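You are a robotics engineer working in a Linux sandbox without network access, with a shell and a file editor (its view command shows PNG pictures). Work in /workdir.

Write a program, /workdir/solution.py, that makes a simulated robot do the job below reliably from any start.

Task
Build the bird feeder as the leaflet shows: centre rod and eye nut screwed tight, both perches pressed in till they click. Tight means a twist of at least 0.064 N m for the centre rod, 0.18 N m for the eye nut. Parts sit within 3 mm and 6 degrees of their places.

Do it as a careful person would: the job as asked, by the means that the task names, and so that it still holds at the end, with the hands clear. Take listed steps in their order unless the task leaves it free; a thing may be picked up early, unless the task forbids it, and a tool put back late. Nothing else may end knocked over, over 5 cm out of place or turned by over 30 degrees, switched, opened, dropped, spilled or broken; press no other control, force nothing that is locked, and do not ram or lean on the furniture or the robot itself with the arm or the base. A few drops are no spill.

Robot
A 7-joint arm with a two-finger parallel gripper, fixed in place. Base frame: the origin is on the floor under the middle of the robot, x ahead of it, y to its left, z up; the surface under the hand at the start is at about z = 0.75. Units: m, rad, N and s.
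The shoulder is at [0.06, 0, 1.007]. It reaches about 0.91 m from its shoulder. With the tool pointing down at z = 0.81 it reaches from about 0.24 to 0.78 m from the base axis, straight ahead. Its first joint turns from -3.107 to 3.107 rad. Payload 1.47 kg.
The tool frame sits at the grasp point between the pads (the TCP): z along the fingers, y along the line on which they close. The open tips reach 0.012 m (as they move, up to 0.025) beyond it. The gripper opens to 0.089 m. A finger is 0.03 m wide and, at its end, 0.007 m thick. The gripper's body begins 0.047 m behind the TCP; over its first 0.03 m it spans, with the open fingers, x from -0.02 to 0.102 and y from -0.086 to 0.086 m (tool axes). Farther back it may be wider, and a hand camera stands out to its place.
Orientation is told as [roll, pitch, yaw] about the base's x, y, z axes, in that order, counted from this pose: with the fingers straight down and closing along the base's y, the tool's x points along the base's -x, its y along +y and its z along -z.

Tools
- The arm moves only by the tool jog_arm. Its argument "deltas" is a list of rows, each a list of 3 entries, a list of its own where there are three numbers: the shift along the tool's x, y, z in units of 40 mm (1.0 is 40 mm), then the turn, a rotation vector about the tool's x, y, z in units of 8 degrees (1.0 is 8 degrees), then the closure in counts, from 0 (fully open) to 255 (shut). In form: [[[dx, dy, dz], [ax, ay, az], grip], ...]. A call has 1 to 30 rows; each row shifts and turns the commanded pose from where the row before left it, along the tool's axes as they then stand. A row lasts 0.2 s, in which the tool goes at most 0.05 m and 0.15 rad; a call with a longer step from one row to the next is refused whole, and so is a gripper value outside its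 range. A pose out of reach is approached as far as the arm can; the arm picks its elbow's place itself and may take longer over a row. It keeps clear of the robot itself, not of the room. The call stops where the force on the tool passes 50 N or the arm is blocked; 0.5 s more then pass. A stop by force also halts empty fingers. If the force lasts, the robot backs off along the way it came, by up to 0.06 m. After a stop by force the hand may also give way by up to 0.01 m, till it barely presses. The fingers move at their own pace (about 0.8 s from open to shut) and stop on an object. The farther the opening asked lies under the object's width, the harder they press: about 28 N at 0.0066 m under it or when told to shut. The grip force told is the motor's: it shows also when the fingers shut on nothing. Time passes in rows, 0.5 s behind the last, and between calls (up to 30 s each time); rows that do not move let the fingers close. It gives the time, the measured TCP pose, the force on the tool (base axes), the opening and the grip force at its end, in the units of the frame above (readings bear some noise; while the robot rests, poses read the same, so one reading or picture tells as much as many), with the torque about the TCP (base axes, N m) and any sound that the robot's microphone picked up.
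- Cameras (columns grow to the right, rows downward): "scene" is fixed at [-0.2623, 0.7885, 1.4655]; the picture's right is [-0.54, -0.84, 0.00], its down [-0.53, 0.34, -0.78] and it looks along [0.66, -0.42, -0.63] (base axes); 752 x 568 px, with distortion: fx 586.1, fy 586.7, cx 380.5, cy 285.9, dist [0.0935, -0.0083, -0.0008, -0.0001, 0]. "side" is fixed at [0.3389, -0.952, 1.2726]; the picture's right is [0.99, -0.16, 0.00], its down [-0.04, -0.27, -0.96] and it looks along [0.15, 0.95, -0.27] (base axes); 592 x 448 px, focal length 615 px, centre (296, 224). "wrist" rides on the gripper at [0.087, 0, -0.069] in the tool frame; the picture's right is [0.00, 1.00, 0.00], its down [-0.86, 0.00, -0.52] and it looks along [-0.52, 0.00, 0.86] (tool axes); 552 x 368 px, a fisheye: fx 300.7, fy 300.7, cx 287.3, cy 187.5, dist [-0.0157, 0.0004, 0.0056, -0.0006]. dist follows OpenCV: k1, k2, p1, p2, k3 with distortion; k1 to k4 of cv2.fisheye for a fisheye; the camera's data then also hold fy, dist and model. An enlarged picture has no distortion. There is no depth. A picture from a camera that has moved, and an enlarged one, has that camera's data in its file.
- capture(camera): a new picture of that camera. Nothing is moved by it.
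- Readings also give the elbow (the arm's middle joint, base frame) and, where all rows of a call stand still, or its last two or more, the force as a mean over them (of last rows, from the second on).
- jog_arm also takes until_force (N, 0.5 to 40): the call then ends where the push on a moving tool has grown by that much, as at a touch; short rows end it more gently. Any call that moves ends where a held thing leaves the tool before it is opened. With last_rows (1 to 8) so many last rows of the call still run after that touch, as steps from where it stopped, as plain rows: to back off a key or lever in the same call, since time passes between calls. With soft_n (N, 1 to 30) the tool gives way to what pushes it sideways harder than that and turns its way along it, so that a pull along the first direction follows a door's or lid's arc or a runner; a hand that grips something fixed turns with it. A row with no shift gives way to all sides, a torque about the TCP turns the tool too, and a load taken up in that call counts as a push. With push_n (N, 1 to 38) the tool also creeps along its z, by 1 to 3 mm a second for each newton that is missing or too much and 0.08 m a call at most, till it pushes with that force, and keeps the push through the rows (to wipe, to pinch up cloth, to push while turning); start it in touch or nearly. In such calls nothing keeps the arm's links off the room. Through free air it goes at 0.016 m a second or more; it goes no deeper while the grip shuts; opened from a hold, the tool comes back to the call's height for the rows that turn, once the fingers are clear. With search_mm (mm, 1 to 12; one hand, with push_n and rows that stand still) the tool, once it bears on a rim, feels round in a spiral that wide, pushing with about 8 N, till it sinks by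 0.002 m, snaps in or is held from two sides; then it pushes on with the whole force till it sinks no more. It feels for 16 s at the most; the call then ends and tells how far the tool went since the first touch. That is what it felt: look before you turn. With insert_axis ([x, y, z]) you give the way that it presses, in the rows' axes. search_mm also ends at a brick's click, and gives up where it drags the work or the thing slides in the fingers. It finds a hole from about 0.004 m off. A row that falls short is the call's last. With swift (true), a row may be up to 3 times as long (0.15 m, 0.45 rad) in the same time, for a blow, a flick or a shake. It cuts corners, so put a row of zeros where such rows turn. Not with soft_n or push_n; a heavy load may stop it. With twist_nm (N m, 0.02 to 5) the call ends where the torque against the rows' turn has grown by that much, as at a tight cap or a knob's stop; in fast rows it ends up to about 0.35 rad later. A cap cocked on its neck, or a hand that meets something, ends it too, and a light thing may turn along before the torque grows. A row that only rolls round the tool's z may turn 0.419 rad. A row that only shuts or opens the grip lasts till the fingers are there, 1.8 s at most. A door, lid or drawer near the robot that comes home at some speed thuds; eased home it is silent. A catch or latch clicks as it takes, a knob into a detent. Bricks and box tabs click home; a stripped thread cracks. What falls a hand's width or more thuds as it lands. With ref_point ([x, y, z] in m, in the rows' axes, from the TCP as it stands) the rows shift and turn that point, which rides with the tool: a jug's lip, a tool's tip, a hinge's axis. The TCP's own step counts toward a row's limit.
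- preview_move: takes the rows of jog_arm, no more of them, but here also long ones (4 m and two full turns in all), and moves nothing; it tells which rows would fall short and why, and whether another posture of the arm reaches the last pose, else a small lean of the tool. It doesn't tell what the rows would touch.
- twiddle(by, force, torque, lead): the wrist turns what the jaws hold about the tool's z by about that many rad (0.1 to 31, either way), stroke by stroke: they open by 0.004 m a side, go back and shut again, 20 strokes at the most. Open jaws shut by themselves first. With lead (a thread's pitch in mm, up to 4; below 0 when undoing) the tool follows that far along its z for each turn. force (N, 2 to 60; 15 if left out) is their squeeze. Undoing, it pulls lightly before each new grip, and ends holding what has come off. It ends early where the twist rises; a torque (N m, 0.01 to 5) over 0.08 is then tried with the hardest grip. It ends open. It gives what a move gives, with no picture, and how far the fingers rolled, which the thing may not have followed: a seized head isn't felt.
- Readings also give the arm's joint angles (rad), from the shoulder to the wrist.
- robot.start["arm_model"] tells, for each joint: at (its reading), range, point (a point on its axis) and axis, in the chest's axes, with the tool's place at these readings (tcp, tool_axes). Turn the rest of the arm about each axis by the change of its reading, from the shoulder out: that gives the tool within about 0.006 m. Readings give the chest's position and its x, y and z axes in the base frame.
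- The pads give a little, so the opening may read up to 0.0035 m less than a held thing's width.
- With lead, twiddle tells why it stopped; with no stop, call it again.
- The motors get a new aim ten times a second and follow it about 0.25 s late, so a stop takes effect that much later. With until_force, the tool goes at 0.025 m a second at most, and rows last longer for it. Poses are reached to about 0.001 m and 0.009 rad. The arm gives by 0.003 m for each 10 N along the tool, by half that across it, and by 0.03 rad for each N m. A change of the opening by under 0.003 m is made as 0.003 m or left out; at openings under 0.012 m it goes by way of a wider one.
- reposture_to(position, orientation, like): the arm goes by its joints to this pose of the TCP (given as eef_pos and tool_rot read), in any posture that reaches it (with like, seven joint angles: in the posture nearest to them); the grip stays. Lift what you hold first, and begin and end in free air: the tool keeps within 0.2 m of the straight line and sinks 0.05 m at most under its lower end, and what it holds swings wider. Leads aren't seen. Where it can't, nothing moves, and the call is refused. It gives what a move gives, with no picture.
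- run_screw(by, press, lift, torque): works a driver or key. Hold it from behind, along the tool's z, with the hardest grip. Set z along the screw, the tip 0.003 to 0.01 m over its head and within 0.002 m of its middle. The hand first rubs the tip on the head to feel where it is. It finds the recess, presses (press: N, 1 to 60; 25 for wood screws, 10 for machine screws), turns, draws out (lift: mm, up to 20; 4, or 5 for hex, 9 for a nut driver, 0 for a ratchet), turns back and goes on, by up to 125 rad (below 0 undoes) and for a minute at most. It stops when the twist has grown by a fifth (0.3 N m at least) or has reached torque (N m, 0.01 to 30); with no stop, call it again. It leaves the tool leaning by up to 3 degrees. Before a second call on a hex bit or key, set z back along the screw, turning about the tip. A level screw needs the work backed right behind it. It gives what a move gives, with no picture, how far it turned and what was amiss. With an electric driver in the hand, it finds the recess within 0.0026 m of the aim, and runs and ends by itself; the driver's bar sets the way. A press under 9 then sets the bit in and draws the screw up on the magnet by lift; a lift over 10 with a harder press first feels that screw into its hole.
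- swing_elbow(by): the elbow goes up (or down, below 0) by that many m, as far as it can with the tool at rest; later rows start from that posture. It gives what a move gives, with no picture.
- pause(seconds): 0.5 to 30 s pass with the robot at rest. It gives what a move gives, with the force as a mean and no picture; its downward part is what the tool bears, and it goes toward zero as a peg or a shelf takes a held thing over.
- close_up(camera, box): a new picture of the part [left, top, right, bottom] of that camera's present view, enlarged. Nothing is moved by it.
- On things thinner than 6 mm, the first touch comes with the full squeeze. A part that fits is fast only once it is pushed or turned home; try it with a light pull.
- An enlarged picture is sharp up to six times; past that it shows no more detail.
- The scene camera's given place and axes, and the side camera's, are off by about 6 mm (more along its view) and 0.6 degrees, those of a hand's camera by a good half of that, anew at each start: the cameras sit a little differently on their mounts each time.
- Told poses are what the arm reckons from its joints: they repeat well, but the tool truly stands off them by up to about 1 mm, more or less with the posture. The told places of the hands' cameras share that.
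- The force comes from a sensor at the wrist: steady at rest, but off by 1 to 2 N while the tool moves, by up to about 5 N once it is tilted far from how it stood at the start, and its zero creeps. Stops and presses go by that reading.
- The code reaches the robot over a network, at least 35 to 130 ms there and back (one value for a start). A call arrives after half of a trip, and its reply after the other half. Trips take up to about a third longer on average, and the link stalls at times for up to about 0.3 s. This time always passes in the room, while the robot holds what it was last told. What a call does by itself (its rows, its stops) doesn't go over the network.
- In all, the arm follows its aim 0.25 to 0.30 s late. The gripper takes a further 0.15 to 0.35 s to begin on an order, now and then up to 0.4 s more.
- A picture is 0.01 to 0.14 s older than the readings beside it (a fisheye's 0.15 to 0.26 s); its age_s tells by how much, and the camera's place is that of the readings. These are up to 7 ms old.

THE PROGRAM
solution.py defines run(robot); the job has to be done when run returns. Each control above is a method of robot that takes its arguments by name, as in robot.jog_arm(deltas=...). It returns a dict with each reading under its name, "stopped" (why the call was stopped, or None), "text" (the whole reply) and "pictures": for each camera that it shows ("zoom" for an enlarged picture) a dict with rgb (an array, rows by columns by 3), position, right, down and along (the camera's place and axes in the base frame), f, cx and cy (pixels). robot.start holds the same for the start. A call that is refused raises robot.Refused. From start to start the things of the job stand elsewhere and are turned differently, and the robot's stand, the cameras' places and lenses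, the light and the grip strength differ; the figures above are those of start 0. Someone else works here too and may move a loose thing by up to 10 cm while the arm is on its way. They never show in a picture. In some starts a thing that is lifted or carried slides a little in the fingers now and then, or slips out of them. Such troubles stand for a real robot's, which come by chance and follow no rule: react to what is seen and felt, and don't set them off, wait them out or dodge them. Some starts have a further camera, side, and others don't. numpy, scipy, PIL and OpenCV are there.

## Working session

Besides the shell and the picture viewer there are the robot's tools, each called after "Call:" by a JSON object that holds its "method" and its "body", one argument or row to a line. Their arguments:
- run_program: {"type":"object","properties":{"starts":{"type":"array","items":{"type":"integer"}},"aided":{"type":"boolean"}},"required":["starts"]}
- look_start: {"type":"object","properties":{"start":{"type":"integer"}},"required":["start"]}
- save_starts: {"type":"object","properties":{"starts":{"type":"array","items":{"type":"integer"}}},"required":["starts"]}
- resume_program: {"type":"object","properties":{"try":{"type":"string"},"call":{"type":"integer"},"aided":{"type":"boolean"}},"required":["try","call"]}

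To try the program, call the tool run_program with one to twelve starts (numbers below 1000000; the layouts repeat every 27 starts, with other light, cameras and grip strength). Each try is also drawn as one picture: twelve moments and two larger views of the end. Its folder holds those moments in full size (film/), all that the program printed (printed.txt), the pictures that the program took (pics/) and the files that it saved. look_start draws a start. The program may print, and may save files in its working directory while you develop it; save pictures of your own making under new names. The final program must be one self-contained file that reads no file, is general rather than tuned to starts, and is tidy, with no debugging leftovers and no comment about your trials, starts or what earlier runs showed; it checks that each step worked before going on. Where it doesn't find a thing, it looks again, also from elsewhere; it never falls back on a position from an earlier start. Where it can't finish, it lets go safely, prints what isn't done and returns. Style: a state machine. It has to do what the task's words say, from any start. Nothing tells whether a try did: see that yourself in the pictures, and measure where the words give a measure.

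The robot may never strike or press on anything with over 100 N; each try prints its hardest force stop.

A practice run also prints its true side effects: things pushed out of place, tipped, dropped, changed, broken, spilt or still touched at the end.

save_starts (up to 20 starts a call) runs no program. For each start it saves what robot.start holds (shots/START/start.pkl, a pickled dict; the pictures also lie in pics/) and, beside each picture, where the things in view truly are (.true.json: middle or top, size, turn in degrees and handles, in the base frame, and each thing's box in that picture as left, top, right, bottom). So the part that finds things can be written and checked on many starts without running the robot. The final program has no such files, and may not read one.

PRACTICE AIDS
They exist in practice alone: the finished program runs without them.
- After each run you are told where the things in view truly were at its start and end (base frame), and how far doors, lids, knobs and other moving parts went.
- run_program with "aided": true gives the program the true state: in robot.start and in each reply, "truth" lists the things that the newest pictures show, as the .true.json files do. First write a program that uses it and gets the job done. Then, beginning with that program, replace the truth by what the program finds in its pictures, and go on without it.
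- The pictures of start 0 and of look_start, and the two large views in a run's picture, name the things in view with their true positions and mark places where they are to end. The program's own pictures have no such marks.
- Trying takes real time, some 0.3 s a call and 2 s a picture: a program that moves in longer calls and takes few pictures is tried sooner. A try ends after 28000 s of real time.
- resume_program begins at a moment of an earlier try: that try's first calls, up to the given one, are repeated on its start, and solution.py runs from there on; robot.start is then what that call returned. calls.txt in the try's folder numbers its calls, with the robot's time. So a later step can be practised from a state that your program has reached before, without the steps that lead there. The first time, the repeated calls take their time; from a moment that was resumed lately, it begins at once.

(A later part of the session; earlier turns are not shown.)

Call:
{"method": "run_program", "body": {
  "starts": [0,1,3,5],
  "aided": true
}}

```text
start 0: the program ran to its end; ended at 1064 s after 672 calls; force stops 0; side effects: none; picture: runs/018_start0/film.png
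truly, at the start (base frame, m): seed wedge middle [0.185, 0.66, 0.78], turned -163.0 degrees; gable wall middle [0.23, 0.619, 0.82], turned -45.0 degrees; clear pane middle [0.324, 0.656, 0.796], turned -45.0 degrees; trough board middle [0.59, 0.081, 0.78], turned -45.0 degrees; seed cup middle [0.56, 0.256, 0.778], turned 34.0 degrees; gable wall middle [0.286, 0.562, 0.82], turned 135.0 degrees; clear pane middle [0.352, 0.684, 0.796], turned -45.0 degrees; trough board middle [0.619, 0.11, 0.78], turned -45.0 degrees; seed cup middle [0.503, 0.565, 0.778], turned 60.0 degrees; feeder roof middle [0.776, 0.214, 0.79], turned 148.0 degrees; centre rod middle [0.276, 0.438, 0.835], turned -45.0 degrees; perch middle [0.661, 0.138, 0.775], turned -45.0 degrees; perch middle [0.687, 0.163, 0.775], turned -45.0 degrees; eye nut middle [0.215, 0.424, 0.769], turned -27.0 degrees; feeder floor middle [0.474, 0.389, 0.778], turned -45.0 degrees; feeder project board middle [0.47, 0.385, 0.764], turned -45.0 degrees
truly, at the end (base frame, m): seed wedge middle [0.473, 0.39, 0.786], turned 135.0 degrees; gable wall middle [0.433, 0.43, 0.822], turned -45.0 degrees; clear pane middle [0.497, 0.414, 0.824], turned 135.0 degrees; trough board middle [0.431, 0.348, 0.782], turned 135.0 degrees; seed cup middle [0.406, 0.456, 0.784], turned -150.0 degrees; gable wall middle [0.513, 0.35, 0.822], turned 135.0 degrees; clear pane middle [0.448, 0.366, 0.824], turned 135.0 degrees; trough board middle [0.515, 0.431, 0.782], turned 135.0 degrees; seed cup middle [0.539, 0.323, 0.784], turned 104.0 degrees; feeder roof middle [0.473, 0.39, 0.873], turned 135.0 degrees; centre rod middle [0.473, 0.39, 0.842], turned -3.0 degrees; perch middle [0.414, 0.33, 0.793], turned -45.0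 degrees; perch middle [0.532, 0.449, 0.793], turned -45.0 degrees; eye nut middle [0.255, 0.488, 0.77], turned -71.0 degrees; feeder floor middle [0.473, 0.39, 0.778], turned -45.0 degrees; feeder project board middle [0.47, 0.386, 0.764], turned -45.0 degrees
CRASH

start 1: the program ran to its end; ended at 257 s after 132 calls; force stops 0; side effects: none; picture: runs/018_start1/film.png
truly, at the start (base frame, m): seed wedge middle [0.374, 0.527, 0.78], turned -133.0 degrees; gable wall middle [0.159, 0.548, 0.82], turned -45.0 degrees; clear pane middle [0.253, 0.585, 0.796], turned -45.0 degrees; trough board middle [0.52, 0.011, 0.78], turned -45.0 degrees; seed cup middle [0.299, 0.228, 0.778], turned -150.0 degrees; gable wall middle [0.216, 0.491, 0.82], turned 135.0 degrees; clear pane middle [0.281, 0.614, 0.796], turned -45.0 degrees; trough board middle [0.548, 0.039, 0.78], turned -45.0 degrees; seed cup middle [0.631, 0.374, 0.767], turned -45.0 degrees; feeder roof middle [0.655, 0.189, 0.79], turned -45.0 degrees; centre rod middle [0.205, 0.368, 0.835], turned -45.0 degrees; perch middle [0.59, 0.067, 0.775], turned -45.0 degrees; perch middle [0.616, 0.093, 0.775], turned -45.0 degrees; eye nut middle [0.351, 0.186, 0.771], turned 160.0 degrees
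truly, at the end (base frame, m): seed wedge middle [0.374, 0.527, 0.78], turned -133.0 degrees; gable wall middle [0.159, 0.548, 0.82], turned -45.0 degrees; clear pane middle [0.253, 0.586, 0.796], turned -45.0 degrees; trough board middle [0.52, 0.011, 0.78], turned -45.0 degrees; seed cup middle [0.299, 0.228, 0.778], turned -150.0 degrees; gable wall middle [0.216, 0.492, 0.82], turned 135.0 degrees; clear pane middle [0.281, 0.614, 0.796], turned -45.0 degrees; trough board middle [0.548, 0.039, 0.78], turned -45.0 degrees; seed cup middle [0.631, 0.374, 0.767], turned -45.0 degrees; feeder roof middle [0.655, 0.189, 0.79], turned -45.0 degrees; centre rod middle [0.403, 0.32, 0.842], turned 121.0 degrees; perch middle [0.59, 0.067, 0.775], turned -45.0 degrees; perch middle [0.616, 0.093, 0.775], turned -45.0 degrees; eye nut middle [0.349, 0.188, 0.77], turned 160.0 degrees; feeder floor middle [0.403, 0.32, 0.778], turned -45.0 degrees; feeder project board middle [0.399, 0.315, 0.764], turned -45.0 degrees
CRASH

start 3: the program ran to its end; ended at 1286 s after 758 calls; force stops 0; side effects: none; picture: runs/018_start3/film.png
truly, at the start (base frame, m): seed wedge middle [0.24, 0.325, 0.78], turned -43.0 degrees; gable wall middle [0.088, 0.689, 0.82], turned -45.0 degrees; clear pane middle [0.182, 0.727, 0.796], turned -45.0 degrees; trough board middle [0.449, 0.152, 0.78], turned -45.0 degrees; seed cup middle [0.332, 0.227, 0.778], turned -138.0 degrees; gable wall middle [0.145, 0.633, 0.82], turned 135.0 degrees; clear pane middle [0.211, 0.755, 0.796], turned -45.0 degrees; trough board middle [0.477, 0.18, 0.78], turned -45.0 degrees; seed cup middle [0.385, 0.284, 0.778], turned -45.0 degrees; feeder roof middle [0.585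, 0.33, 0.79], turned -45.0 degrees; centre rod middle [0.134, 0.509, 0.835], turned -45.0 degrees; perch middle [0.52, 0.209, 0.775], turned -45.0 degrees; perch middle [0.545, 0.234, 0.775], turned -45.0 degrees; eye nut middle [-0.05, 0.619, 0.769], turned -67.0 degrees; feeder floor middle [0.332, 0.46, 0.778], turned -45.0 degrees; feeder project board middle [0.329, 0.456, 0.764], turned -45.0 degrees
truly, at the end (base frame, m): seed wedge middle [0.331, 0.459, 0.786], turned 135.0 degrees; gable wall middle [0.291, 0.499, 0.822], turned -45.0 degrees; clear pane middle [0.354, 0.483, 0.824], turned 135.0 degrees; trough board middle [0.289, 0.417, 0.782], turned 135.0 degrees; seed cup middle [0.265, 0.525, 0.784], turned -180.0 degrees; gable wall middle [0.371, 0.419, 0.822], turned 135.0 degrees; clear pane middle [0.306, 0.435, 0.824], turned 135.0 degrees; trough board middle [0.373, 0.501, 0.782], turned 135.0 degrees; seed cup middle [0.396, 0.393, 0.784], turned 90.0 degrees; feeder roof middle [0.331, 0.459, 0.872], turned 135.0 degrees; centre rod middle [0.331, 0.459, 0.842], turned -47.0 degrees; perch middle [0.272, 0.4, 0.793], turned -45.0 degrees; perch middle [0.391, 0.518, 0.793], turned -45.0 degrees; eye nut middle [0.331, 0.459, 0.925], turned -60.0 degrees; feeder floor middle [0.331, 0.459, 0.778], turned -45.0 degrees; feeder project board middle [0.329, 0.456, 0.764], turned -45.0 degrees

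start 5: the program ran to its end; ended at 1010 s after 656 calls; force stops 0; side effects: none; picture: runs/018_start5/film.png
truly, at the start (base frame, m): seed wedge middle [0.018, 0.652, 0.78], turned 169.0 degrees; gable wall middle [0.088, 0.619, 0.82], turned -45.0 degrees; clear pane middle [0.182, 0.656, 0.796], turned -45.0 degrees; trough board middle [0.449, 0.081, 0.78], turned -45.0 degrees; seed cup middle [0.292, 0.245, 0.778], turned 28.0 degrees; gable wall middle [0.145, 0.562, 0.82], turned 135.0 degrees; clear pane middle [0.211, 0.684, 0.796], turned -45.0 degrees; trough board middle [0.477, 0.11, 0.78], turned -45.0 degrees; seed cup middle [0.359, 0.166, 0.778], turned 118.0 degrees; feeder roof middle [0.64, 0.223, 0.79], turned -131.0 degrees; centre rod middle [0.134, 0.438, 0.835], turned -45.0 degrees; perch middle [0.52, 0.138, 0.775], turned -45.0 degrees; perch middle [0.545, 0.163, 0.775], turned -45.0 degrees; eye nut middle [0.162, 0.467, 0.769], turned 176.0 degrees
truly, at the end (base frame, m): seed wedge middle [0.331, 0.39, 0.786], turned 135.0 degrees; gable wall middle [0.292, 0.43, 0.822], turned -45.0 degrees; clear pane middle [0.355, 0.415, 0.824], turned -45.0 degrees; trough board middle [0.29, 0.348, 0.782], turned -45.0 degrees; seed cup middle [0.265, 0.457, 0.784], turned 148.0 degrees; gable wall middle [0.372, 0.35, 0.822], turned 135.0 degrees; clear pane middle [0.307, 0.367, 0.824], turned 135.0 degrees; trough board middle [0.373, 0.432, 0.782], turned -45.0 degrees; seed cup middle [0.398, 0.324, 0.784], turned 180.0 degrees; feeder roof middle [0.332, 0.39, 0.873], turned -45.0 degrees; centre rod middle [0.332, 0.39, 0.842], turned -45.0 degrees; perch middle [0.272, 0.331, 0.793], turned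 -45.0 degrees; perch middle [0.391, 0.449, 0.793], turned -45.0 degrees; eye nut middle [0.332, 0.39, 0.93], turned 38.0 degrees; feeder floor middle [0.332, 0.39, 0.778], turned -45.0 degrees; feeder project board middle [0.329, 0.386, 0.764], turned -45.0 degrees
```

```bash
cd /workdir/runs; cut -c1-230 018_start3/trace.txt | grep -v "^    stroke [0-9] " | sed -n 1,330p
```

```text
    [0] t=0 find_board 
    [0] t=0 calibrate 
    miss 0.13 [ 1.12 -1.73 -2.78 -0.15 -0.25 -0.  ]
    [10] t=20 survey 
    roof [271.5   86.82   1.2 ] 0.47 (0.89, 0.92, 2)
    seed wedge [  29.69 -160.27    3.77] 3.90 (0.39, 0.78, 2)
    first seed cup [162.75 -87.43   0.02] 0.54 (0.7, 0.91, 3)
    second seed cup [ 163.7  -165.95   -1.38] 1.91 (0.33, 0.89, 2)
    eye nut [-375.8  -136.34   10.67] 104.73 (0.4, 0.9, 1)
    [20] t=34 choose 
    [20] t=34 locate centre rod
    0.90
    moved [-0.2   0.25 -0.09  0.02 -0.   -0.  ]
    [24] t=51 take centre rod
    plan 0.00 True [ 0.  0. 80.] [ 0.  0. -1.] 0.00
    hover 0.85 [ 0.11  0.07  0.07 -0.02  0.09  0.  ]
    gap 12.10 [0.15 0.07 0.03] [-0.14  0.1   0.24 -0.21 -0.32 -0.18] None
    gripped 0.63 [-3.89 -0.09  2.73  0.38  1.94 -0.  ] 12.10 TRUE [-0.5  0.7  0.1] tilt 1/0
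    lifted 0.62 [-1.6  -0.47  1.14  0.17  0.73 -0.  ] 12.10 TRUE [-0.7 -0.4 -0.2] tilt 1/0
    [33] t=62 carry centre rod
    [35] t=67 line_up centre rod
    carried 0.55 [ 5.07  0.43 -4.91 -0.18  1.23  0.  ] 12.10 TRUE [-0.4 -0.7 -0.2] tilt 0/0
    floor 0.94 799.00 [ 0.02 -0.06  0.23  0.   -0.01 -0.04]
    [38] t=68 lower centre rod
    over 13.09 [ 0.6  -0.99 13.09  0.03 -0.4  -0.24] [ 0.  -0.2 -1. ] 12.10  
    down -0.51 [ 1.11  0.64 -0.51  0.03 -0.4  -0.36] [ 0.4 -0.2  2.3] 12.10  
    [40] t=71 screw centre rod
    stroke 10 1.251 [0.1, -0.07, 0.0] -7.71 [   2.03    0.45   -7.71    0.55   -0.2  -158.86] [-0.1  0.  -2.1] 12.10  
    stroke 11 1.262 [0.04, -0.02, -0.02] -7.11 [   1.97    0.23   -7.11    0.39   -0.23 -158.86] [-0.4 -0.3  0.1] 12.10 stopped in row 16: the torque grew by the amount a 
    [88] t=188 tighten centre rod
    twist [0.06 0.06 0.05] 
    twist [0.07 0.06 0.05] 
    twist [0.08 0.07 0.07] 
    twist [0.06 0.06 0.05] 
    twist [0.07 0.07 0.06] 
    twist [0.09 0.08 0.07] 
    twist [0.09 0.07 0.07] 
    twist [0.07 0.05 0.05] 
    twist [0.03 0.02 0.02] 
    twist [0.07 0.05 0.04] 
    twist [0.11 0.11 0.09] 
    [132] t=228 release centre rod
    [134] t=231 check centre rod
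    check 0.86 [ 1.03 -0.51  0.81 -0.12  0.11  0.  ] TRUE [ 1.7 -0.4  0.4] tilt 0/0
    [138] t=238 choose centre rod
    [138] t=238 locate seed wedge
    (0.48, 0.81, 2)
    moved [-0.34  1.2  -3.47 -0.14  3.95  1.71]
    [144] t=247 take seed wedge
    plan 3.63 True [15.5   0.   13.26] [-0.42  0.   -0.91] -0.42
    hover 0.73 [ 0.32  0.31  0.36  0.33 -0.37 -0.07]
    gap 36.00 [-0.67  0.01 -0.06] [-0.53 -0.06 -0.63  0.12 -0.11 -0.08] None
    gripped 0.46 [ 0.1   0.13 -0.87  0.04  1.81  0.01] 36.00 TRUE [ 0.8 -0.1  0.3] tilt 0/1
    lifted 0.43 [ 0.04  0.23 -0.76  0.24  1.82 -0.18] 36.00 TRUE [0.8 0.9 0.8] tilt 0/1
    [154] t=266 carry seed wedge
    [156] t=276 line_up seed wedge
    carried 0.47 [ 2.23  0.08 -3.82  0.65  2.12 -0.41] 36.00 TRUE [ 0.3 -0.7  0.8] tilt 1/0
    floor 0.95 450.54 [ 0.69 -1.15 -0.08 -0.02  0.01 -0.07]
    [159] t=277 lower seed wedge
    over 143.65 [  0.09  -0.15 143.65  -0.21   0.09   0.22] [-0.6 -0.3 -0.5] 36.00  
    down 4.15 [0.18 1.12 4.15 0.26 0.09 0.21] [ 1.1  1.1 -0.2] 36.00 stopped in row 7: the force on the tool changed by 
    felt -2.45 [-0.68  2.84 -2.45 -0.41  0.09 -1.37] [ 1.09 -0.87  7.14] 36.40 stopped in row 3: it sank and bears again, or is h 
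    down -1.75 [-0.82  2.58 -1.75 -0.41  0.09 -1.31] [-0.2 -0.4 -0.8] 36.40  
    [165] t=298 release seed wedge
    [167] t=302 check seed wedge
    check 0.62 [-1.04 -0.23  0.22 -1.62 -0.19 -0.06] TRUE [-0.4  2.2 -0. ] tilt 0/0
    [170] t=309 choose seed wedge
    [170] t=309 locate first gable wall
    0.78
    moved [ 0.44 -1.36 -0.47 -0.    0.    0.11]
    [176] t=318 take first gable wall
    plan 0.40 True [ 0. 18. 80.] [ 0.  0. -1.] 0.00
    hover 0.77 [-0.42  0.39  0.53  0.03 -0.07 -0.04]
    gap 12.10 [-0.43 -0.38 -0.11] [-0.61 -0.6   0.74  0.08 -0.19  0.08] None
    gripped 0.81 [-0.3  -0.34 -1.63 -0.37  0.15 -0.05] 12.10 TRUE [ 1.3  1.1 -0.3] tilt 0/0
    lifted 0.78 [-0.21 -0.6  -1.19 -0.36  0.16 -0.11] 12.10 TRUE [ 0.7  0.8 -0.7] tilt 0/0
    [185] t=331 carry first gable wall
    [186] t=336 line_up first gable wall
    carried 0.67 [ 1.14 -0.18 -1.23 -0.09 -1.45 -0.12] 12.10 TRUE [ 0.7  0.5 -0.4] tilt 0/0
    floor 0.93 600.95 [-0.76  1.56  0.25  0.    0.   -0.48]
    [189] t=337 tilt_in first gable wall
    tilted 18.31 [-1.53  2.68 18.93  3.68  7.86  0.12] [-0.6 -0.3 -1. ] 12.10  
    (1.8, 1.8, 1) 12.61 [-1.12  2.93 13.23  3.68  7.86  0.  ] [-0.15 -0.38 -0.84] 12.10  
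    (-0.6, 2.6, 1) 11.65 [ 0.57  0.08 12.3   3.74  8.03  0.01] [-0.82  0.84 -0.75] 12.10  
    (-0.6, 3.6, 0) 8.43 [ 0.97  0.02  8.43 -0.05 -0.04  0.  ] [-0.62 -0.23 -1.07] 12.10  
    down -0.37 [ 0.34  0.16 -0.37 -0.05 -0.16  0.  ] [-0.92 -0.86 -0.18] 12.10  
    [198] t=348 release first gable wall
    [200] t=351 check first gable wall
    check 0.72 [ 1.03  0.07 -0.03 -0.11 -0.21  0.04] TRUE [ 0.9  1.  -0.3] tilt 0/0
    [202] t=354 choose first gable wall
    [202] t=354 locate second gable wall
    0.88
    moved [-0.19 -3.24  0.07 -0.01 -0.11  0.55]
    [206] t=364 take second gable wall
    plan 0.40 True [  0. -18.  80.] [ 0.  0. -1.] 0.00
    hover 0.81 [ 0.19  0.11 -0.08  0.05 -0.07  0.05]
    gap 12.10 [-0.17 -0.22 -0.13] [-0.66 -0.83  0.65 -0.02  0.16  0.01] None
    gripped 0.72 [-0.23 -0.58 -0.52 -0.58 -0.5  -0.19] 12.10 TRUE [1.5 1.3 0.5] tilt 1/0
    lifted 0.76 [-1.14 -0.65 -0.11 -0.44  0.98 -0.26] 12.10 TRUE [1.3 0.9 0.4] tilt 1/0
    [215] t=379 carry second gable wall
    [216] t=383 line_up second gable wall
    carried 0.73 [-0.2  -0.49 -0.42 -0.33  0.13 -0.13] 12.10 TRUE [0.7 0.7 0.5] tilt 0/0
    floor 0.94 474.61 [-0.13  0.06 -0.11  0.01 -0.    0.04]
    [219] t=384 tilt_in second gable wall
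    tilted 17.51 [ 2.09  2.4  18.1   3.61 -7.71 -0.13] [ 0.   0.  -0.8] 12.10  
    (1.8, 1.8, 1) 12.66 [ 1.15  1.63 13.23  3.5  -7.65 -0.12] [-0.6  -0.55  1.21] 12.10  
    (-0.6, 2.6, 1) 11.20 [-0.77 -0.3  11.8   3.57 -7.82 -0.01] [ 0.91 -1.18 -0.84] 12.10  
    (-0.6, 3.6, 0) 8.34 [-1.02  0.33  8.34  0.17  0.25 -0.15] [ 0.02 -1.13 -0.58] 12.10  
    down 0.63 [-0.38  0.73  0.63  0.12  0.25 -0.15] [-1.04 -0.87  2.08] 12.10  
    [228] t=397 release second gable wall
    [230] t=400 check second gable wall
    check 0.73 [ 1.09  0.08  1.24  0.15 -0.23  0.35] TRUE [ 0.6  0.9 -0.2] tilt 0/0
    [232] t=403 choose second gable wall
    [232] t=403 locate first pane
    0.86
    moved [-0.49 -2.65  0.12 -0.   -0.02  0.5 ]
    [238] t=414 take first pane
    plan 1.39 True [ 7.38  0.   46.51] [-0.41  0.   -0.91] 0.41
    hover 0.87 [ 0.08  0.32 -0.02 -0.06  0.06  0.02]
    gap 2.70 [-0.38 -0.08 -0.19] [-0.27  0.34  0.64 -0.09 -0.05 -0.27] None
    gripped 0.53 [-0.09 -0.45  0.11  0.05 -0.1   0.06] 2.70 TRUE [-1.4 -0.  -0.1] tilt 1/0
    lifted 0.66 [ 0.86 -0.95  1.41  0.06 -2.39  0.39] 2.70 TRUE [-0.3  0.2  0.1] tilt 0/0
    [248] t=431 carry first pane
    [251] t=441 line_up first pane
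    carried 0.91 [-1.2   1.33 -0.62 -0.2   0.43 -0.15] 2.70 TRUE [0.2 0.  0.3] tilt 0/0
    floor 0.96 627.77 [ 0.09 -0.45 -0.06 -0.01 -0.02 -0.03]
    [254] t=442 slide_in first pane
    (-1.5, (3, 0.6), (3, 8.6)) 70.23 [ 1.74  2.88 70.32 -0.05 -4.38 -0.08] [-0.53 -0.44 -0.1 ] 2.70  
    (-1.5, (-1, 0.6), (-1, 8.6)) 70.23 [ 1.55 -0.77 70.32  0.05 -4.38 -0.15] [-0.37 -0.1  -0.04] 2.70  
    (-1.5, (-0.8, -3), (-0.8, 5)) 66.73 [ 1.62 -0.65 66.82  0.05 -4.38 -0.03] [-0.56 -0.31 -0.2 ] 2.70  
    (1.4, (0, -3), (3, 5)) 66.53 [-1.3   1.72 66.62  0.11 -4.38  1.57] [-0.3 -0.4 -0.4] 2.70  
    (1.4, (0, -3.5), (3, 0.6)) 64.71 [-1.58  1.62 64.73  0.08 -2.26  1.63] [-0.31 -0.22  0.04] 2.70  
    (1.4, (0, -3.5), (-1, 0.6)) 64.61 [-1.56 -0.16 64.63  0.2  -2.26 -0.36] [0.14 0.08 0.25] 2.70  
    (1.2, (0, -5), (-0.8, -4)) 61.08 [-1.26 -0.02 61.08  0.15 -0.6  -0.27] [ 0.07 -0.17 -0.28] 2.70  
    (0, (0, -9), (0, -9)) 56.06 [-0.1   0.23 56.06  0.05  0.15  0.2 ] [-0.2  -0.2  -0.07] 2.70  
    down 0.04 [-0.08  1.04  0.04  0.16  0.21  0.19] [ 0.26 -0.67  2.91] 2.70  
    [273] t=465 release first pane
    [275] t=468 check first pane
    check 0.99 [ 0.   -0.03  0.47 -0.18  0.14  0.03] TRUE [ 0.1  0.9 -0.1] tilt 0/0
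    [277] t=472 choose first pane
    [277] t=472 locate second pane
    0.92
    moved [-0.97 -2.31 -0.    0.01 -0.    0.55]
    [283] t=484 take second pane
    plan 1.95 True [ 7.38  0.   46.51] [-0.41  0.   -0.91] 0.41
    hover 0.85 [-0.15  0.05  0.02 -0.09  0.08 -0.01]
    gap 3.20 [-0.08  0.32 -0.13] [-0.13  0.14 -0.05 -0.07 -0.01 -0.14] None
    gripped 0.67 [ 0.43 -0.13  0.18 -0.02 -1.57  0.11] 3.20 TRUE [-1.3 -0.2 -0.5] tilt 1/0
    lifted 0.59 [-0.75  0.42  1.25  0.28  0.44 -0.84] 2.70 TRUE [-0.6 -0.2 -1.2] tilt 0/0
    [292] t=500 carry second pane
    [294] t=509 line_up second pane
    carried 0.86 [ 0.31  1.16  1.49 -0.19  1.28 -0.11] 2.70 TRUE [ 0.3  0.5 -0.5] tilt 0/0
    floor 0.94 550.09 [-0.25  0.15 -0.29  0.01 -0.01  0.01]
    [297] t=510 slide_in second pane
    (-1.5, (3, 0.6), (3, 8.6)) 71.22 [ 1.15 -2.79 71.31 -0.05 -4.44  0.14] [-0.76 -0.68 -0.05] 2.70  
    (-1.5, (-1, 0.6), (-1, 8.6)) 70.92 [ 1.41  0.68 71.01 -0.1  -4.44  0.11] [-0.82 -0.73 -0.04] 2.70  
    (-1.5, (-0.8, -3), (-0.8, 5)) 67.22 [ 1.41  0.61 67.31 -0.05 -4.44  0.14] [-0.64 -0.56 -0.03] 2.70  
    (1.4, (0, -3), (3, 5)) 67.30 [-1.42 -1.39 67.39 -0.11 -4.38 -1.47] [-0.26 -0.25  0.1 ] 2.70  
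    (1.4, (0, -3.5), (3, 0.6)) 65.02 [-1.93 -1.77 65.03 -0.14 -2.09 -1.6 ] [-0.48 -0.3   0.01] 2.70  
    (1.4, (0, -3.5), (-1, 0.6)) 64.95 [-1.15 -0.04 64.98 -0.1  -2.2   0.29] [-0.55 -0.23 -0.19] 2.70  
    (1.2, (0, -5), (-0.8, -4)) 62.17 [-1.16  0.24 62.18 -0.06 -0.71  0.31] [-0.5  -0.09  0.19] 2.70  
    (0, (0, -9), (0, -9)) 57.06 [ 0.21 -0.1  57.06 -0.06 -0.03 -0.15] [-0.08 -0.05 -0.48] 2.70  
    down 0.06 [ 0.01 -0.    0.06 -0.16 -0.03 -0.25] [ 0.79 -0.68  2.91] 2.70  
    [316] t=533 release second pane
    [318] t=536 check second pane
    check 0.95 [-0.   -0.29  1.16 -0.23  0.39  0.09] TRUE [0.1 0.2 0.1] tilt 1/0
    [320] t=541 choose second pane
    [320] t=541 locate first trough board
    0.67
    moved [ 1.24  1.3   0.07  0.   -0.    0.7 ]
    [327] t=552 take first trough board
    plan 2.07 True [70.    0.   15.47] [-0.34  0.   -0.94] 0.34
    hover 0.97 [ 0.24  0.71 -0.19 -0.01  0.01 -0.19]
    gap 6.00 [0.11 0.31 0.23] [-0.41  0.66 -0.31  0.08 -0.08  0.14] None
    gripped 0.68 [ 1.26 -0.43 -1.32  0.03 -1.51  0.17] 6.00 TRUE [-0.7  0.2 -0.2] tilt 2/0
    lifted 0.66 [ 0.88  0.04 -0.5  -0.01 -2.54 -0.  ] 6.00 TRUE [-0.6  0.4  0.4] tilt 2/0
    [336] t=566 carry first trough board
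    [339] t=578 line_up first trough board
    carried 0.56 [-0.97  0.1   3.42 -0.49 -6.26  0.17] 6.00 TRUE [-0.3  0.8 -0.1] tilt 2/0
    floor 0.98 191.00 [ 0.24 -0.51  0.11  0.    0.01 -0.01]
    [342] t=580 tilt_in first trough board
    tilted 13.60 [  1.39  -1.19  13.91 -11.78  -2.03  -0.14] [-0.6 -0.2  0.2] 6.00  
    (1.8, 1.8, 1) 8.67 [  1.39  -1.46   8.98 -11.83  -2.15  -0.17] [-0.35 -0.36  2.73] 6.00  
    (-0.6, 2.6, 1) 8.41 [  0.6    0.48   8.73 -11.92  -2.38  -0.24] [-0.37 -2.63  3.71] 6.00  
    (-0.6, 3.6, 0) 2.34 [ 0.54  1.01  2.34  0.04  0.02 -0.09] [ 2.15  0.28 -1.05] 6.00  
    down -0.66 [ 0.54  0.89 -0.66  0.31  0.02 -0.11] [1.85 0.44 1.06] 6.00  
    [351] t=591 release first trough board
    [353] t=594 check first trough board
    check 0.61 [-0.12  0.09 -2.87  2.69  0.26  0.03] TRUE [ 0.   0.4 -1.9] tilt 0/0
    [356] t=600 choose first trough board
    [356] t=600 locate second trough board
    0.75
    moved [ 1.16  2.2  -0.17  0.   -0.    0.19]
    [363] t=611 take second trough board
    plan 2.08 True [70.    0.   15.47] [-0.34  0.   -0.94] 0.34
    hover 0.97 [ 0.14  0.17 -0.18  0.    0.01  0.32]
    gap 6.00 [-0.75 -0.41 -0.08] [ 0.32  0.64 -0.13  0.17 -0.05 -0.1 ] None
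    gripped 0.70 [-0.19 -0.4   1.11  0.07 -7.25  0.06] 6.00 TRUE [-0.5  0.6 -0.5] tilt 2/0
    lifted 0.63 [-1.41 -0.25  3.75  0.05 -8.05  0.01] 6.00 TRUE [ 0.   0.2 -0.3] tilt 1/0
    [372] t=626 carry second trough board
    [374] t=637 line_up second trough board
    carried 0.69 [-4.13  0.56  7.59 -0.01 -9.38 -0.06] 6.00 TRUE [-0.4  0.7 -0.8] tilt 1/0
    floor 0.95 173.80 [-0.81 -0.02  0.15  0.    0.    0.27]
    [377] t=639 tilt_in second trough board
    tilted 14.02 [ 2.35  1.44 14.34 12.12 -2.2  -0.37] [-0.8 -0.4  0.1] 6.00  
    (1.8, 1.8, 1) 7.60 [ 1.98  1.27  7.92 12.01 -2.18 -0.3 ] [-0.66 -0.37  0.17] 6.00  
    (-0.6, 2.6, 1) 7.81 [ 0.8  -0.01  8.14 12.27 -2.32 -0.3 ] [2.05 0.37 2.46] 6.00  
    (-0.6, 3.6, 0) 5.30 [ 0.4  -0.05  5.3   0.31 -0.42  0.02] [ 1.39 -0.5   4.81] 6.00  
    down -0.71 [ 0.6   0.46 -0.71  0.2  -0.19 -0.02] [ 0.31 -0.25 -0.19] 6.00  
    [386] t=650 release second trough board
    [388] t=653 check second trough board
    check 0.00 [0. 0. 0. 0. 0. 0.] TRUE [ 0.6  0.3 -2.1] tilt 0/0
    [390] t=658 choose second trough board
    [390] t=658 locate first seed cup
    (0.74, 0.79, 2)
    moved [0.98 0.26 0.08 0.18 0.06 0.71]
    [396] t=669 take first seed cup
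    plan 0.20 True [ 0.  0. 14.] [ 0.  0. -1.] 0.00
    hover 0.81 [ 0.03  0.26  0.61  0.22 -0.19  0.2 ]
    gap 32.80 [-0.64 -0.63  0.12] [ 0.18  0.21 -0.27  0.1  -0.09  0.01] None
    gripped 0.80 [ 0.39 -0.48 -0.47 -0.29 -0.15 -0.03] 32.80 TRUE [-0.8 -0.6  0.5] tilt 0/0
    lifted 0.74 [ 0.6  -0.57 -0.55 -0.18 -0.14 -0.01] 32.80 TRUE [-1.3 -0.7  0.6] tilt 0/0
    [405] t=685 carry first seed cup
    [407] t=695 line_up first seed cup
    carried 0.43 [-2.52  0.65  0.86  0.08 -3.93  0.  ] 32.80 TRUE [-0.9 -0.2  0.3] tilt 1/0
    floor 0.86 152.90 [ 0.44 -0.39 -0.04  0.   -0.01 -0.04]
    [410] t=696 tilt_in first seed cup
    tilted 16.23 [-1.42  0.24 16.37  0.2   7.8   0.12] [-0.5 -0.5 -0.1] 32.80  
    (1.8, 1.8, 1) 9.63 [-1.21 -0.25  9.77  0.2   7.8   0.07] [-0.6  -0.22 -0.02] 32.80  
    (-0.6, 2.6, 1) 9.83 [ 1.34 -0.3   9.98  0.32  7.8   0.06] [-0.35 -0.28  0.07] 32.80  
    (-0.6, 3.6, 0) 5.99 [ 0.57  0.46  5.99  0.1  -0.22 -0.04] [0.71 0.57 0.13] 32.80  
    down -0.21 [ 0.61  0.29 -0.21  0.27 -0.28 -0.15] [1.85 0.43 0.68] 32.80  
    [419] t=707 release first seed cup
    [421] t=710 check first seed cup
    check 0.76 [-0.59 -0.1  -0.04  0.1  -0.03  0.01] TRUE [-0.6 -0.1 -2. ] tilt 0/0
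    [424] t=715 choose first seed cup
    [424] t=715 locate second seed cup
    (0.76, 0.8, 2)
    moved [ 2.42  0.41  1.94 -1.72 -1.15 -2.57]
    [431] t=727 take second seed cup
    plan 0.19 True [ 0.  0. 14.] [ 0.  0. -1.] 0.00
    hover 0.81 [-0.21  0.29  0.37  0.26 -0.26 -0.2 ]
    gap 32.80 [-0.78 -0.69 -0.06] [ 0.24 -0.59  0.57 -0.15  0.1   0.07] None
    gripped 0.63 [-1.4  -0.68  1.16 -0.02 -1.33 -0.  ] 32.80 TRUE [-0.5 -0.1  0.7] tilt 0/0
    lifted 0.65 [-1.43 -0.35  1.49 -0.01 -1.51  0.01] 32.80 TRUE [-0.6 -0.4  0.9] tilt 0/0
    [440] t=742 carry second seed cup
    [442] t=748 line_up second seed cup
    carried 0.62 [-2.17 -0.98  1.41 -0.22 -1.48  0.01] 32.80 TRUE [-1.7  0.   0.5] tilt 1/0
    floor 0.89 146.08 [-0.06  0.08 -0.01  0.03 -0.    0.09]
    [445] t=750 tilt_in second seed cup
    tilted 16.44 [ 2.2   0.75 16.6   0.24 -8.14  0.15] [-0.7 -0.7 -0.1] 32.80  
    (1.8, 1.8, 1) 10.13 [ 1.91  0.96 10.29  0.24 -8.03  0.15] [-0.95 -0.52  0.02] 32.80  
    (-0.6, 2.6, 1) 9.23 [-0.49  1.1   9.39  0.24 -8.03  0.15] [-0.7  -0.74  0.  ] 32.80  
    (-0.6, 3.6, 0) 6.69 [-0.15  0.16  6.69 -0.11 -0.35  0.13] [-0.79 -0.66 -0.1 ] 32.80  
    down -0.31 [ 0.27  0.44 -0.31 -0.11 -0.35  0.13] [-0.52 -0.37  0.12] 32.80  
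    [454] t=761 release second seed cup
    [456] t=764 check second seed cup
    check 0.79 [ 0.9  -0.17 -0.89 -0.13  0.21  0.01] TRUE [ 1.5  0.2 -2.1] tilt 0/0
    [459] t=770 choose second seed cup
    [459] t=770 locate first perch
    0.88
    moved [ 0.85  0.78  0.21  0.   -0.    0.21]
    [466] t=781 take first perch
    plan 0.40 True [ 0.   0.  -4.5] [ 0.  0. -1.] 0.00
    hover 0.92 [-0.05  0.12 -0.04 -0.02 -0.02 -0.02]
    gap 9.20 [0.2  0.58 0.42] [ 0.48  1.02 -0.56 -0.12  0.09 -0.05] None
    gripped 0.51 [ 0.98 -0.11  2.93  0.04 -1.92 -0.07] 9.20 TRUE [ 0.2 -0.7 -0.3] tilt 3/0
    lifted 0.59 [ 1.17 -0.39  2.48  0.14 -2.06  0.59] 9.20 TRUE [-0.1 -0.1 -0.1] tilt 3/0
    [475] t=794 carry first perch
    [476] t=798 line_up first perch
    carried 0.64 [ 1.35 -0.82  2.1   0.3  -1.83  0.41] 8.80 TRUE [-0.2  0.3  0.1] tilt 7/10
    floor 0.93 215.20 [ 0.09  0.06  0.42  0.01  0.01 -0.02]
    [479] t=800 lower first perch
    over 12.88 [-0.02  0.14 12.88 -0.2   0.18 -0.01] [-0.8 -0.5  0. ] 8.80  
    down 1.58 [ 0.57  0.73  1.58 -0.14  0.12 -0.01] [-0.6 -0.3  0.8] 8.80 stopped in row 4: the force on the tool changed by 
    [481] t=803 press first perch
    press 10 1.57 [ 0.5   0.7   1.57 -0.03  0.12 -0.01] [-0.68 -0.53  0.43] 8.80  
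    1]
finger_gap: 0.0088
grip_force: 28.4
joint angles: [1.37, 0.915, -0.611, 1.246, 0.517, 1.312, -1.625]
elbow: [0.141, 0.2469, 1.1519]
joints allow a turn about the tool's z of: [4.887, -1.571]
chest position: [-0.0001, -0.0002, 1.0071]
chest axes: [[1.0, 0.0, 0.0], [0.0, 1.0, 0.0], [0.0, 0.0, 1.0]]
    press 15 1.57 [ 0.43  0.77  1.57 -0.03  0.12 -0.01] [-0.25 -0.13  0.39] 8.80  heard: snap
    ]
finger_gap: 0.0088
grip_force: 27.7
joint angles: [1.367, 0.911, -0.604, 1.248, 0.511, 1.309, -1.621]
elbow: [0.141, 0.2469, 1.1519]
joints allow a turn about the tool's z of: [4.887, -1.571]
chest position: [-0.0001, -0.0002, 1.0071]
chest axes: [[1.0, 0.0, 0.0], [0.0, 1.0, 0.0], [0.0, 0.0, 1.0]]
    press 20 1.46 [ 0.43  0.95  1.46  0.08  0.12 -0.01] [-3.79 -5.81 15.84] 8.80  heard: snap
    p: 0.0088
grip_force: 27.5
joint angles: [1.365, 0.911, -0.6, 1.246, 0.51, 1.306, -1.621]
elbow: [0.1419, 0.2471, 1.152]
joints allow a turn about the tool's z of: [4.887, -1.571]
chest position: [-0.0003, -0.0006, 1.0071]
chest axes: [[1.0, 0.0, 0.0003], [0.0, 1.0, 0.0004], [-0.0003, -0.0004, 1.0]]
    press 25 -3.84 [-0.28  0.53 -3.84  0.08  0.18  0.11] [ -7.78 -10.55  24.01] 8.80  heard: snap
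     0.0088
grip_force: 28.1
joint angles: [1.363, 0.918, -0.595, 1.251, 0.511, 1.295, -1.621]
elbow: [0.142, 0.2471, 1.1512]
joints allow a turn about the tool's z of: [4.887, -1.571]
chest position: [-0.0004, -0.0005, 1.007]
chest axes: [[1.0, 0.0, 0.0005], [0.0, 1.0, 0.0006], [-0.0005, -0.0006, 1.0]]
    [489] t=814 release first perch
    [491] t=818 check first perch
    check 0.74 [ 0.04 -0.2   1.56 -0.    0.24  0.  ] TRUE [0.6 0.9 2.5] tilt 7/0
    [493] t=823 choose first perch
    [493] t=823 locate second perch
    0.84
    moved [ 0.84  0.26 -0.36  0.    0.02  0.15]
    [498] t=832 take second perch
    plan 0.37 True [ 0.   0.  -4.5] [ 0.  0. -1.] 0.00
    hover 0.90 [ 0.34  0.74  0.03 -0.04 -0.04  0.04]
    gap 9.20 [0.34 0.55 0.24] [ 0.8   1.33 -1.05  0.12 -0.1  -0.09] None
    gripped 0.54 [ 0.93 -0.48  1.47  0.18 -1.74  0.32] 9.20 TRUE [-0.6 -0.7 -0.2] tilt 6/0
    lifted 0.58 [ 0.62 -0.37  0.53  0.14 -1.    0.52] 9.20 TRUE [-0.1 -0.3 -0.3] tilt 6/0
    [507] t=845 carry second perch
    [508] t=849 line_up second perch
    carried 0.57 [ 0.43 -0.34 -0.91  0.13 -0.16  0.59] 9.20 TRUE [-0.6  0.3 -0.3] tilt 16/10
    floor 0.88 203.00 [-0.41  0.14  0.05  0.    0.    0.05]
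    [511] t=850 lower second perch
    over 12.75 [-0.22 -0.75 12.75 -0.09  0.01 -0.05] [-0.8 -0.5 -0.5] 9.20  heard: snap
    down 1.68 [-0.59  1.48  1.68  0.42  0.07 -0.05] [ 1.3  2.9 -0.7] 9.20 stopped in row 4: the force on the tool changed by heard: snap
```

```bash
cd /workdir/runs; for s in 0 1 5; do echo == $s; tail -42 018_start$s/trace.txt | cut -c1-220; done
```

```text
== 0
    carried 0.34 [-2.46  0.62 -0.07 -0.24  0.94 -0.1 ] 17.90 TRUE [ 0.6 -0.4 -0.8] tilt 104/103
    set -0.57 [ 0.17  0.25 -0.56  0.27 -0.08 -0.13] [-0.2  0.4  0. ] 17.90 stopped in row 8: the force on the tool changed by heard: snapheard: snap
    [631] t=987 release eye nut
    [633] t=990 locate eye nut
    (0.52, 0.68, 2)
    moved [  -0.94    1.06    0.05   -1.14    3.08 -179.86]
    [639] t=1003 take eye nut
    plan 9.22 False [ 0.   -8.65 20.34] [ 0.    0.57 -0.82] -0.57
    hover 0.80 [ 0.36 -1.1  -0.17 -0.06 -0.02  1.22]
    gap 32.80 [0.61 1.45 0.81] [-0.53 -0.8  -0.47  0.09  0.04 -0.  ] None
    gripped 0.50 [ 2.47  0.23 -2.72 -0.34  1.41  0.08] 32.80 TRUE [ 1.2 -0.1 -0.1] tilt 102/101
    lifted 0.35 [ 1.81  0.1   0.67  0.08 -0.59 -0.15] 32.80 TRUE [ 1.3 -0.7  0.1] tilt 102/101
    [649] t=1022 carry eye nut
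    [651] t=1030 set_down eye nut
    carried 0.54 [ 0.71 -0.61  1.06  0.03  0.95  0.26] 32.80 TRUE [ 0.9  0.6 -0.3] tilt 1/0
    set 1.79 [-0.87  0.22  1.79 -0.14 -0.   -0.19] [-0.7  0.6  0.2] 32.80 stopped in row 8: the force on the tool changed by heard: snapheard: snap
    [654] t=1034 release eye nut
    [656] t=1037 locate eye nut
    (0.57, 0.76, 2)
    moved [ 0.29 -1.98 -1.88 -0.72  2.27  3.67]
    [662] t=1048 take eye nut
    plan 0.00 True [ 0.  0. 19.] [ 0.  0. -1.] 0.00
    hover 0.65 [-0.85 -0.45  0.   -0.23  0.03 -0.54]
    gap 6.10 [0.18 0.13 0.22] [-0.   -0.35  0.22 -0.18 -0.01  0.22] None
    gripped 0.54 [-0.67 -0.42 -0.21  0.53 -1.43 -0.04] 6.10 TRUE [ 0.6 -0.2 -1.5] tilt 1/2
    lifted 0.82 [-1.33 -0.35 -0.02  0.05 -1.12  0.03] 6.10 TRUE [ 1.2 -0.4 -1.3] tilt 1/2
    [671] t=1062 carry eye nut
    Traceback (most recent call last):
  File "solution.py", line 1740, in run
    while state: on_state(b, state); state = state()
                                             ~~~~~^^
  File "solution.py", line 1501, in carry
    self.pilot.travel(self.tool_at(self.part.entry - self.part.release + 15))
    ~~~~~~~~~~~~~~~~~^^^^^^^^^^^^^^^^^^^^^^^^^^^^^^^^^^^^^^^^^^^^^^^^^^^^^^^^
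  File "solution.py", line 1152, in travel
    return self.arm.move(*way)
           ~~~~~~~~~~~~~^^^^^^
  File "solution.py", line 827, in move
    raise Setback(f"the arm was stopped: {stopped}")
<run_path>.Setback: the arm was stopped: stopped in row 8: the held thing left the tool; the commanded pose is now the measured one

    end 1064.50
== 1
    stroke 5 1.234 [0.09, 0.1, -0.01] -4.39 [  -2.09   -0.11   -4.39    0.01   -0.28 -129.15] [-0.1 -0.2  0.1] 11.50  
    stroke 6 1.244 [0.05, 0.01, 0.0] -4.29 [  -1.72   -0.15   -4.29    0.2    -0.35 -129.15] [ 0.1  0.2 -0.1] 11.50  
    stroke 7 1.243 [-0.01, -0.03, 0.02] -4.39 [  -1.94    0.15   -4.39   -0.09   -0.4  -129.32] [ 2.  -1.7  0.4] 11.50  
    stroke 8 1.262 [0.14, 0.02, 0.01] -5.89 [  -1.43    0.57   -5.89    0.32   -0.45 -129.55] [ 1.9 -2.1  0.4] 11.50  
    stroke 9 1.262 [0.04, 0.02, -0.01] -6.09 [  -1.69   -0.11   -6.09    0.51   -0.51 -129.32] [0.3 0.1 0.1] 11.50  
    stroke 10 1.267 [0.15, 0.12, -0.01] -6.29 [  -1.8     0.35   -6.29    0.26   -0.32 -129.43] [ 0.5 -0.5  0.1] 11.50  
    stroke 11 1.269 [0.03, 0.07, -0.01] -6.19 [  -1.86    0.39   -6.19    0.07   -0.41 -129.15] [ 2.6 -1.9  0.5] 11.50  
    stroke 12 -1.208 [-0.01, -0.02, -0.05] -7.19 [-3.09 -0.34 -7.19 -0.33  0.27 22.58] [0.  0.5 0.1] 11.50 stopped in row 4: the torque grew by the amount as 
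    [98] t=222 tighten centre rod
    twist [ 0.03  0.01 -0.  ] 
    twist [0.05 0.03 0.02] 
    twist [0.05 0.04 0.04] 
    twist [0.07 0.06 0.05] 
    twist [0.07 0.05 0.04] 
    twist [0.06 0.05 0.04] 
    twist [0.12 0.1  0.09] 
    [126] t=247 release centre rod
    [128] t=250 check centre rod
    check 0.88 [-0.87  0.35  0.3   0.03 -0.04  0.  ] TRUE [-2.2  0.7  0.4] tilt 0/0
    [130] t=254 choose centre rod
    [130] t=254 locate seed wedge
    Traceback (most recent call last):
  File "solution.py", line 1740, in run
    while state: on_state(b, state); state = state()
                                             ~~~~~^^
  File "solution.py", line 1437, in locate
    self.views = self.look_round(part)
                 ~~~~~~~~~~~~~~~^^^^^^
  File "solution.py", line 1431, in look_round
    if self.eyes.go_to_see(centre, 190 + 1.3 * radius, heading(centre) + rad(140 + azimuth), rad(slant)):
       ~~~~~~~~~~~~~~~~~~~^^^^^^^^^^^^^^^^^^^^^^^^^^^^^^^^^^^^^^^^^^^^^^^^^^^^^^^^^^^^^^^^^^^^^^^^^^^^^^
  File "solution.py", line 1214, in go_to_see
    self.pilot.travel(tool)
    ~~~~~~~~~~~~~~~~~^^^^^^
  File "solution.py", line 1152, in travel
    return self.arm.move(*way)
           ~~~~~~~~~~~~~^^^^^^
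  File "solution.py", line 833, in move
    raise Setback("the arm does not reach its aim")
<run_path>.Setback: the arm does not reach its aim

    end 257.00
== 5
    [551] t=900 take eye nut
    plan 0.00 True [ 0.  0. 19.] [ 0.  0. -1.] 0.00
    hover 0.66 [ 0.25 -0.11 -0.18 -0.16 -0.05  1.21]
    gap 6.10 [0.55 0.44 0.21] [ 0.14 -0.31  0.75  0.16  0.24 -0.05] None
    gripped 0.47 [-0.01 -0.15 -1.39  0.29  0.78 -0.11] 6.10 TRUE [ 1.6 -0.   0.3] tilt 0/0
    lifted 0.59 [ 1.26 -0.08 -2.57  0.56 -0.25  0.04] 6.10 TRUE [ 1.2 -0.3  1. ] tilt 0/0
    [560] t=915 carry eye nut
    [562] t=923 line_up eye nut
    carried 0.90 [ 0.63  0.34 -0.04  0.07  0.41  0.13] 6.10 TRUE [-0.9  0.4  1. ] tilt 0/0
    floor 0.94 144.00 [-0.5   0.01 -0.29 -0.    0.01  0.02]
    [565] t=924 lower eye nut
    over 6.86 [-0.24 -0.15  6.86 -0.14  0.06  0.2 ] [ 0.6  0.3 -0.1] 6.10  heard: snapheard: snap
    down -1.24 [ 0.48 -0.02 -1.24 -0.14  0.06  0.2 ] [ 0.8 -0.5 -0.5] 6.10  heard: snapheard: snap
    [567] t=926 screw eye nut
    stroke 0 1.061 [-0.07, 0.02, 0.02] -1.44 [  -0.19   -0.02   -1.44   -0.83    0.25 -164.32] [ 3.1 -1.3 -0.9] 6.10  heard: snapheard: snap
    stroke 1 -0.988 [0.0, 0.11, -0.01] -1.64 [ -0.38   0.42  -1.64   0.14   0.08 -27.93] [ 0.9  0.1 -0.3] 6.10 stopped in row 5: the torque grew by the amount as heard: snapheard: snap
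    [572] t=938 tighten eye nut
    twist [0.03 0.03 0.03] heard: snapheard: snap
    twist [0.04 0.04 0.04] heard: snapheard: snap
    twist [0.03 0.03 0.04] heard: snapheard: snap
    twist [0.03 0.03 0.03] heard: snapheard: snap
    twist [0.04 0.04 0.04] heard: snapheard: snap
    twist [0.04 0.04 0.04] heard: snapheard: snap
    twist [0.04 0.04 0.04] heard: snapheard: snap
    twist [0.05 0.05 0.05] heard: snapheard: snap
    twist [0.05 0.05 0.04] heard: snapheard: snap
    twist [0.05 0.05 0.05] heard: snapheard: snap
    twist [0.04 0.05 0.04] heard: snapheard: snap
    twist [0.05 0.04 0.05] heard: snapheard: snap
    twist [0.05 0.04 0.04] heard: snapheard: snap
    twist [0.05 0.05 0.05] heard: snapheard: snap
    twist [0.04 0.04 0.05] heard: snapheard: snap
    twist [0.05 0.04 0.04] heard: snapheard: snap
    twist [0.05 0.05 0.04] heard: snapheard: snap
    twist [0.05 0.05 0.05] heard: snapheard: snap
    twist [0.04 0.04 0.04] heard: snapheard: snap
    twist [0.04 0.04 0.05] heard: snapheard: snap
    [652] t=1005 release eye nut
    [654] t=1008 check eye nut
    check 0.34 [ 0.16  0.03 -3.32  1.89 -0.99 17.16] TRUE [ 1.7 -0.1  5.7] tilt 0/0
    [656] t=1010 choose eye nut
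    end 1010.40
```

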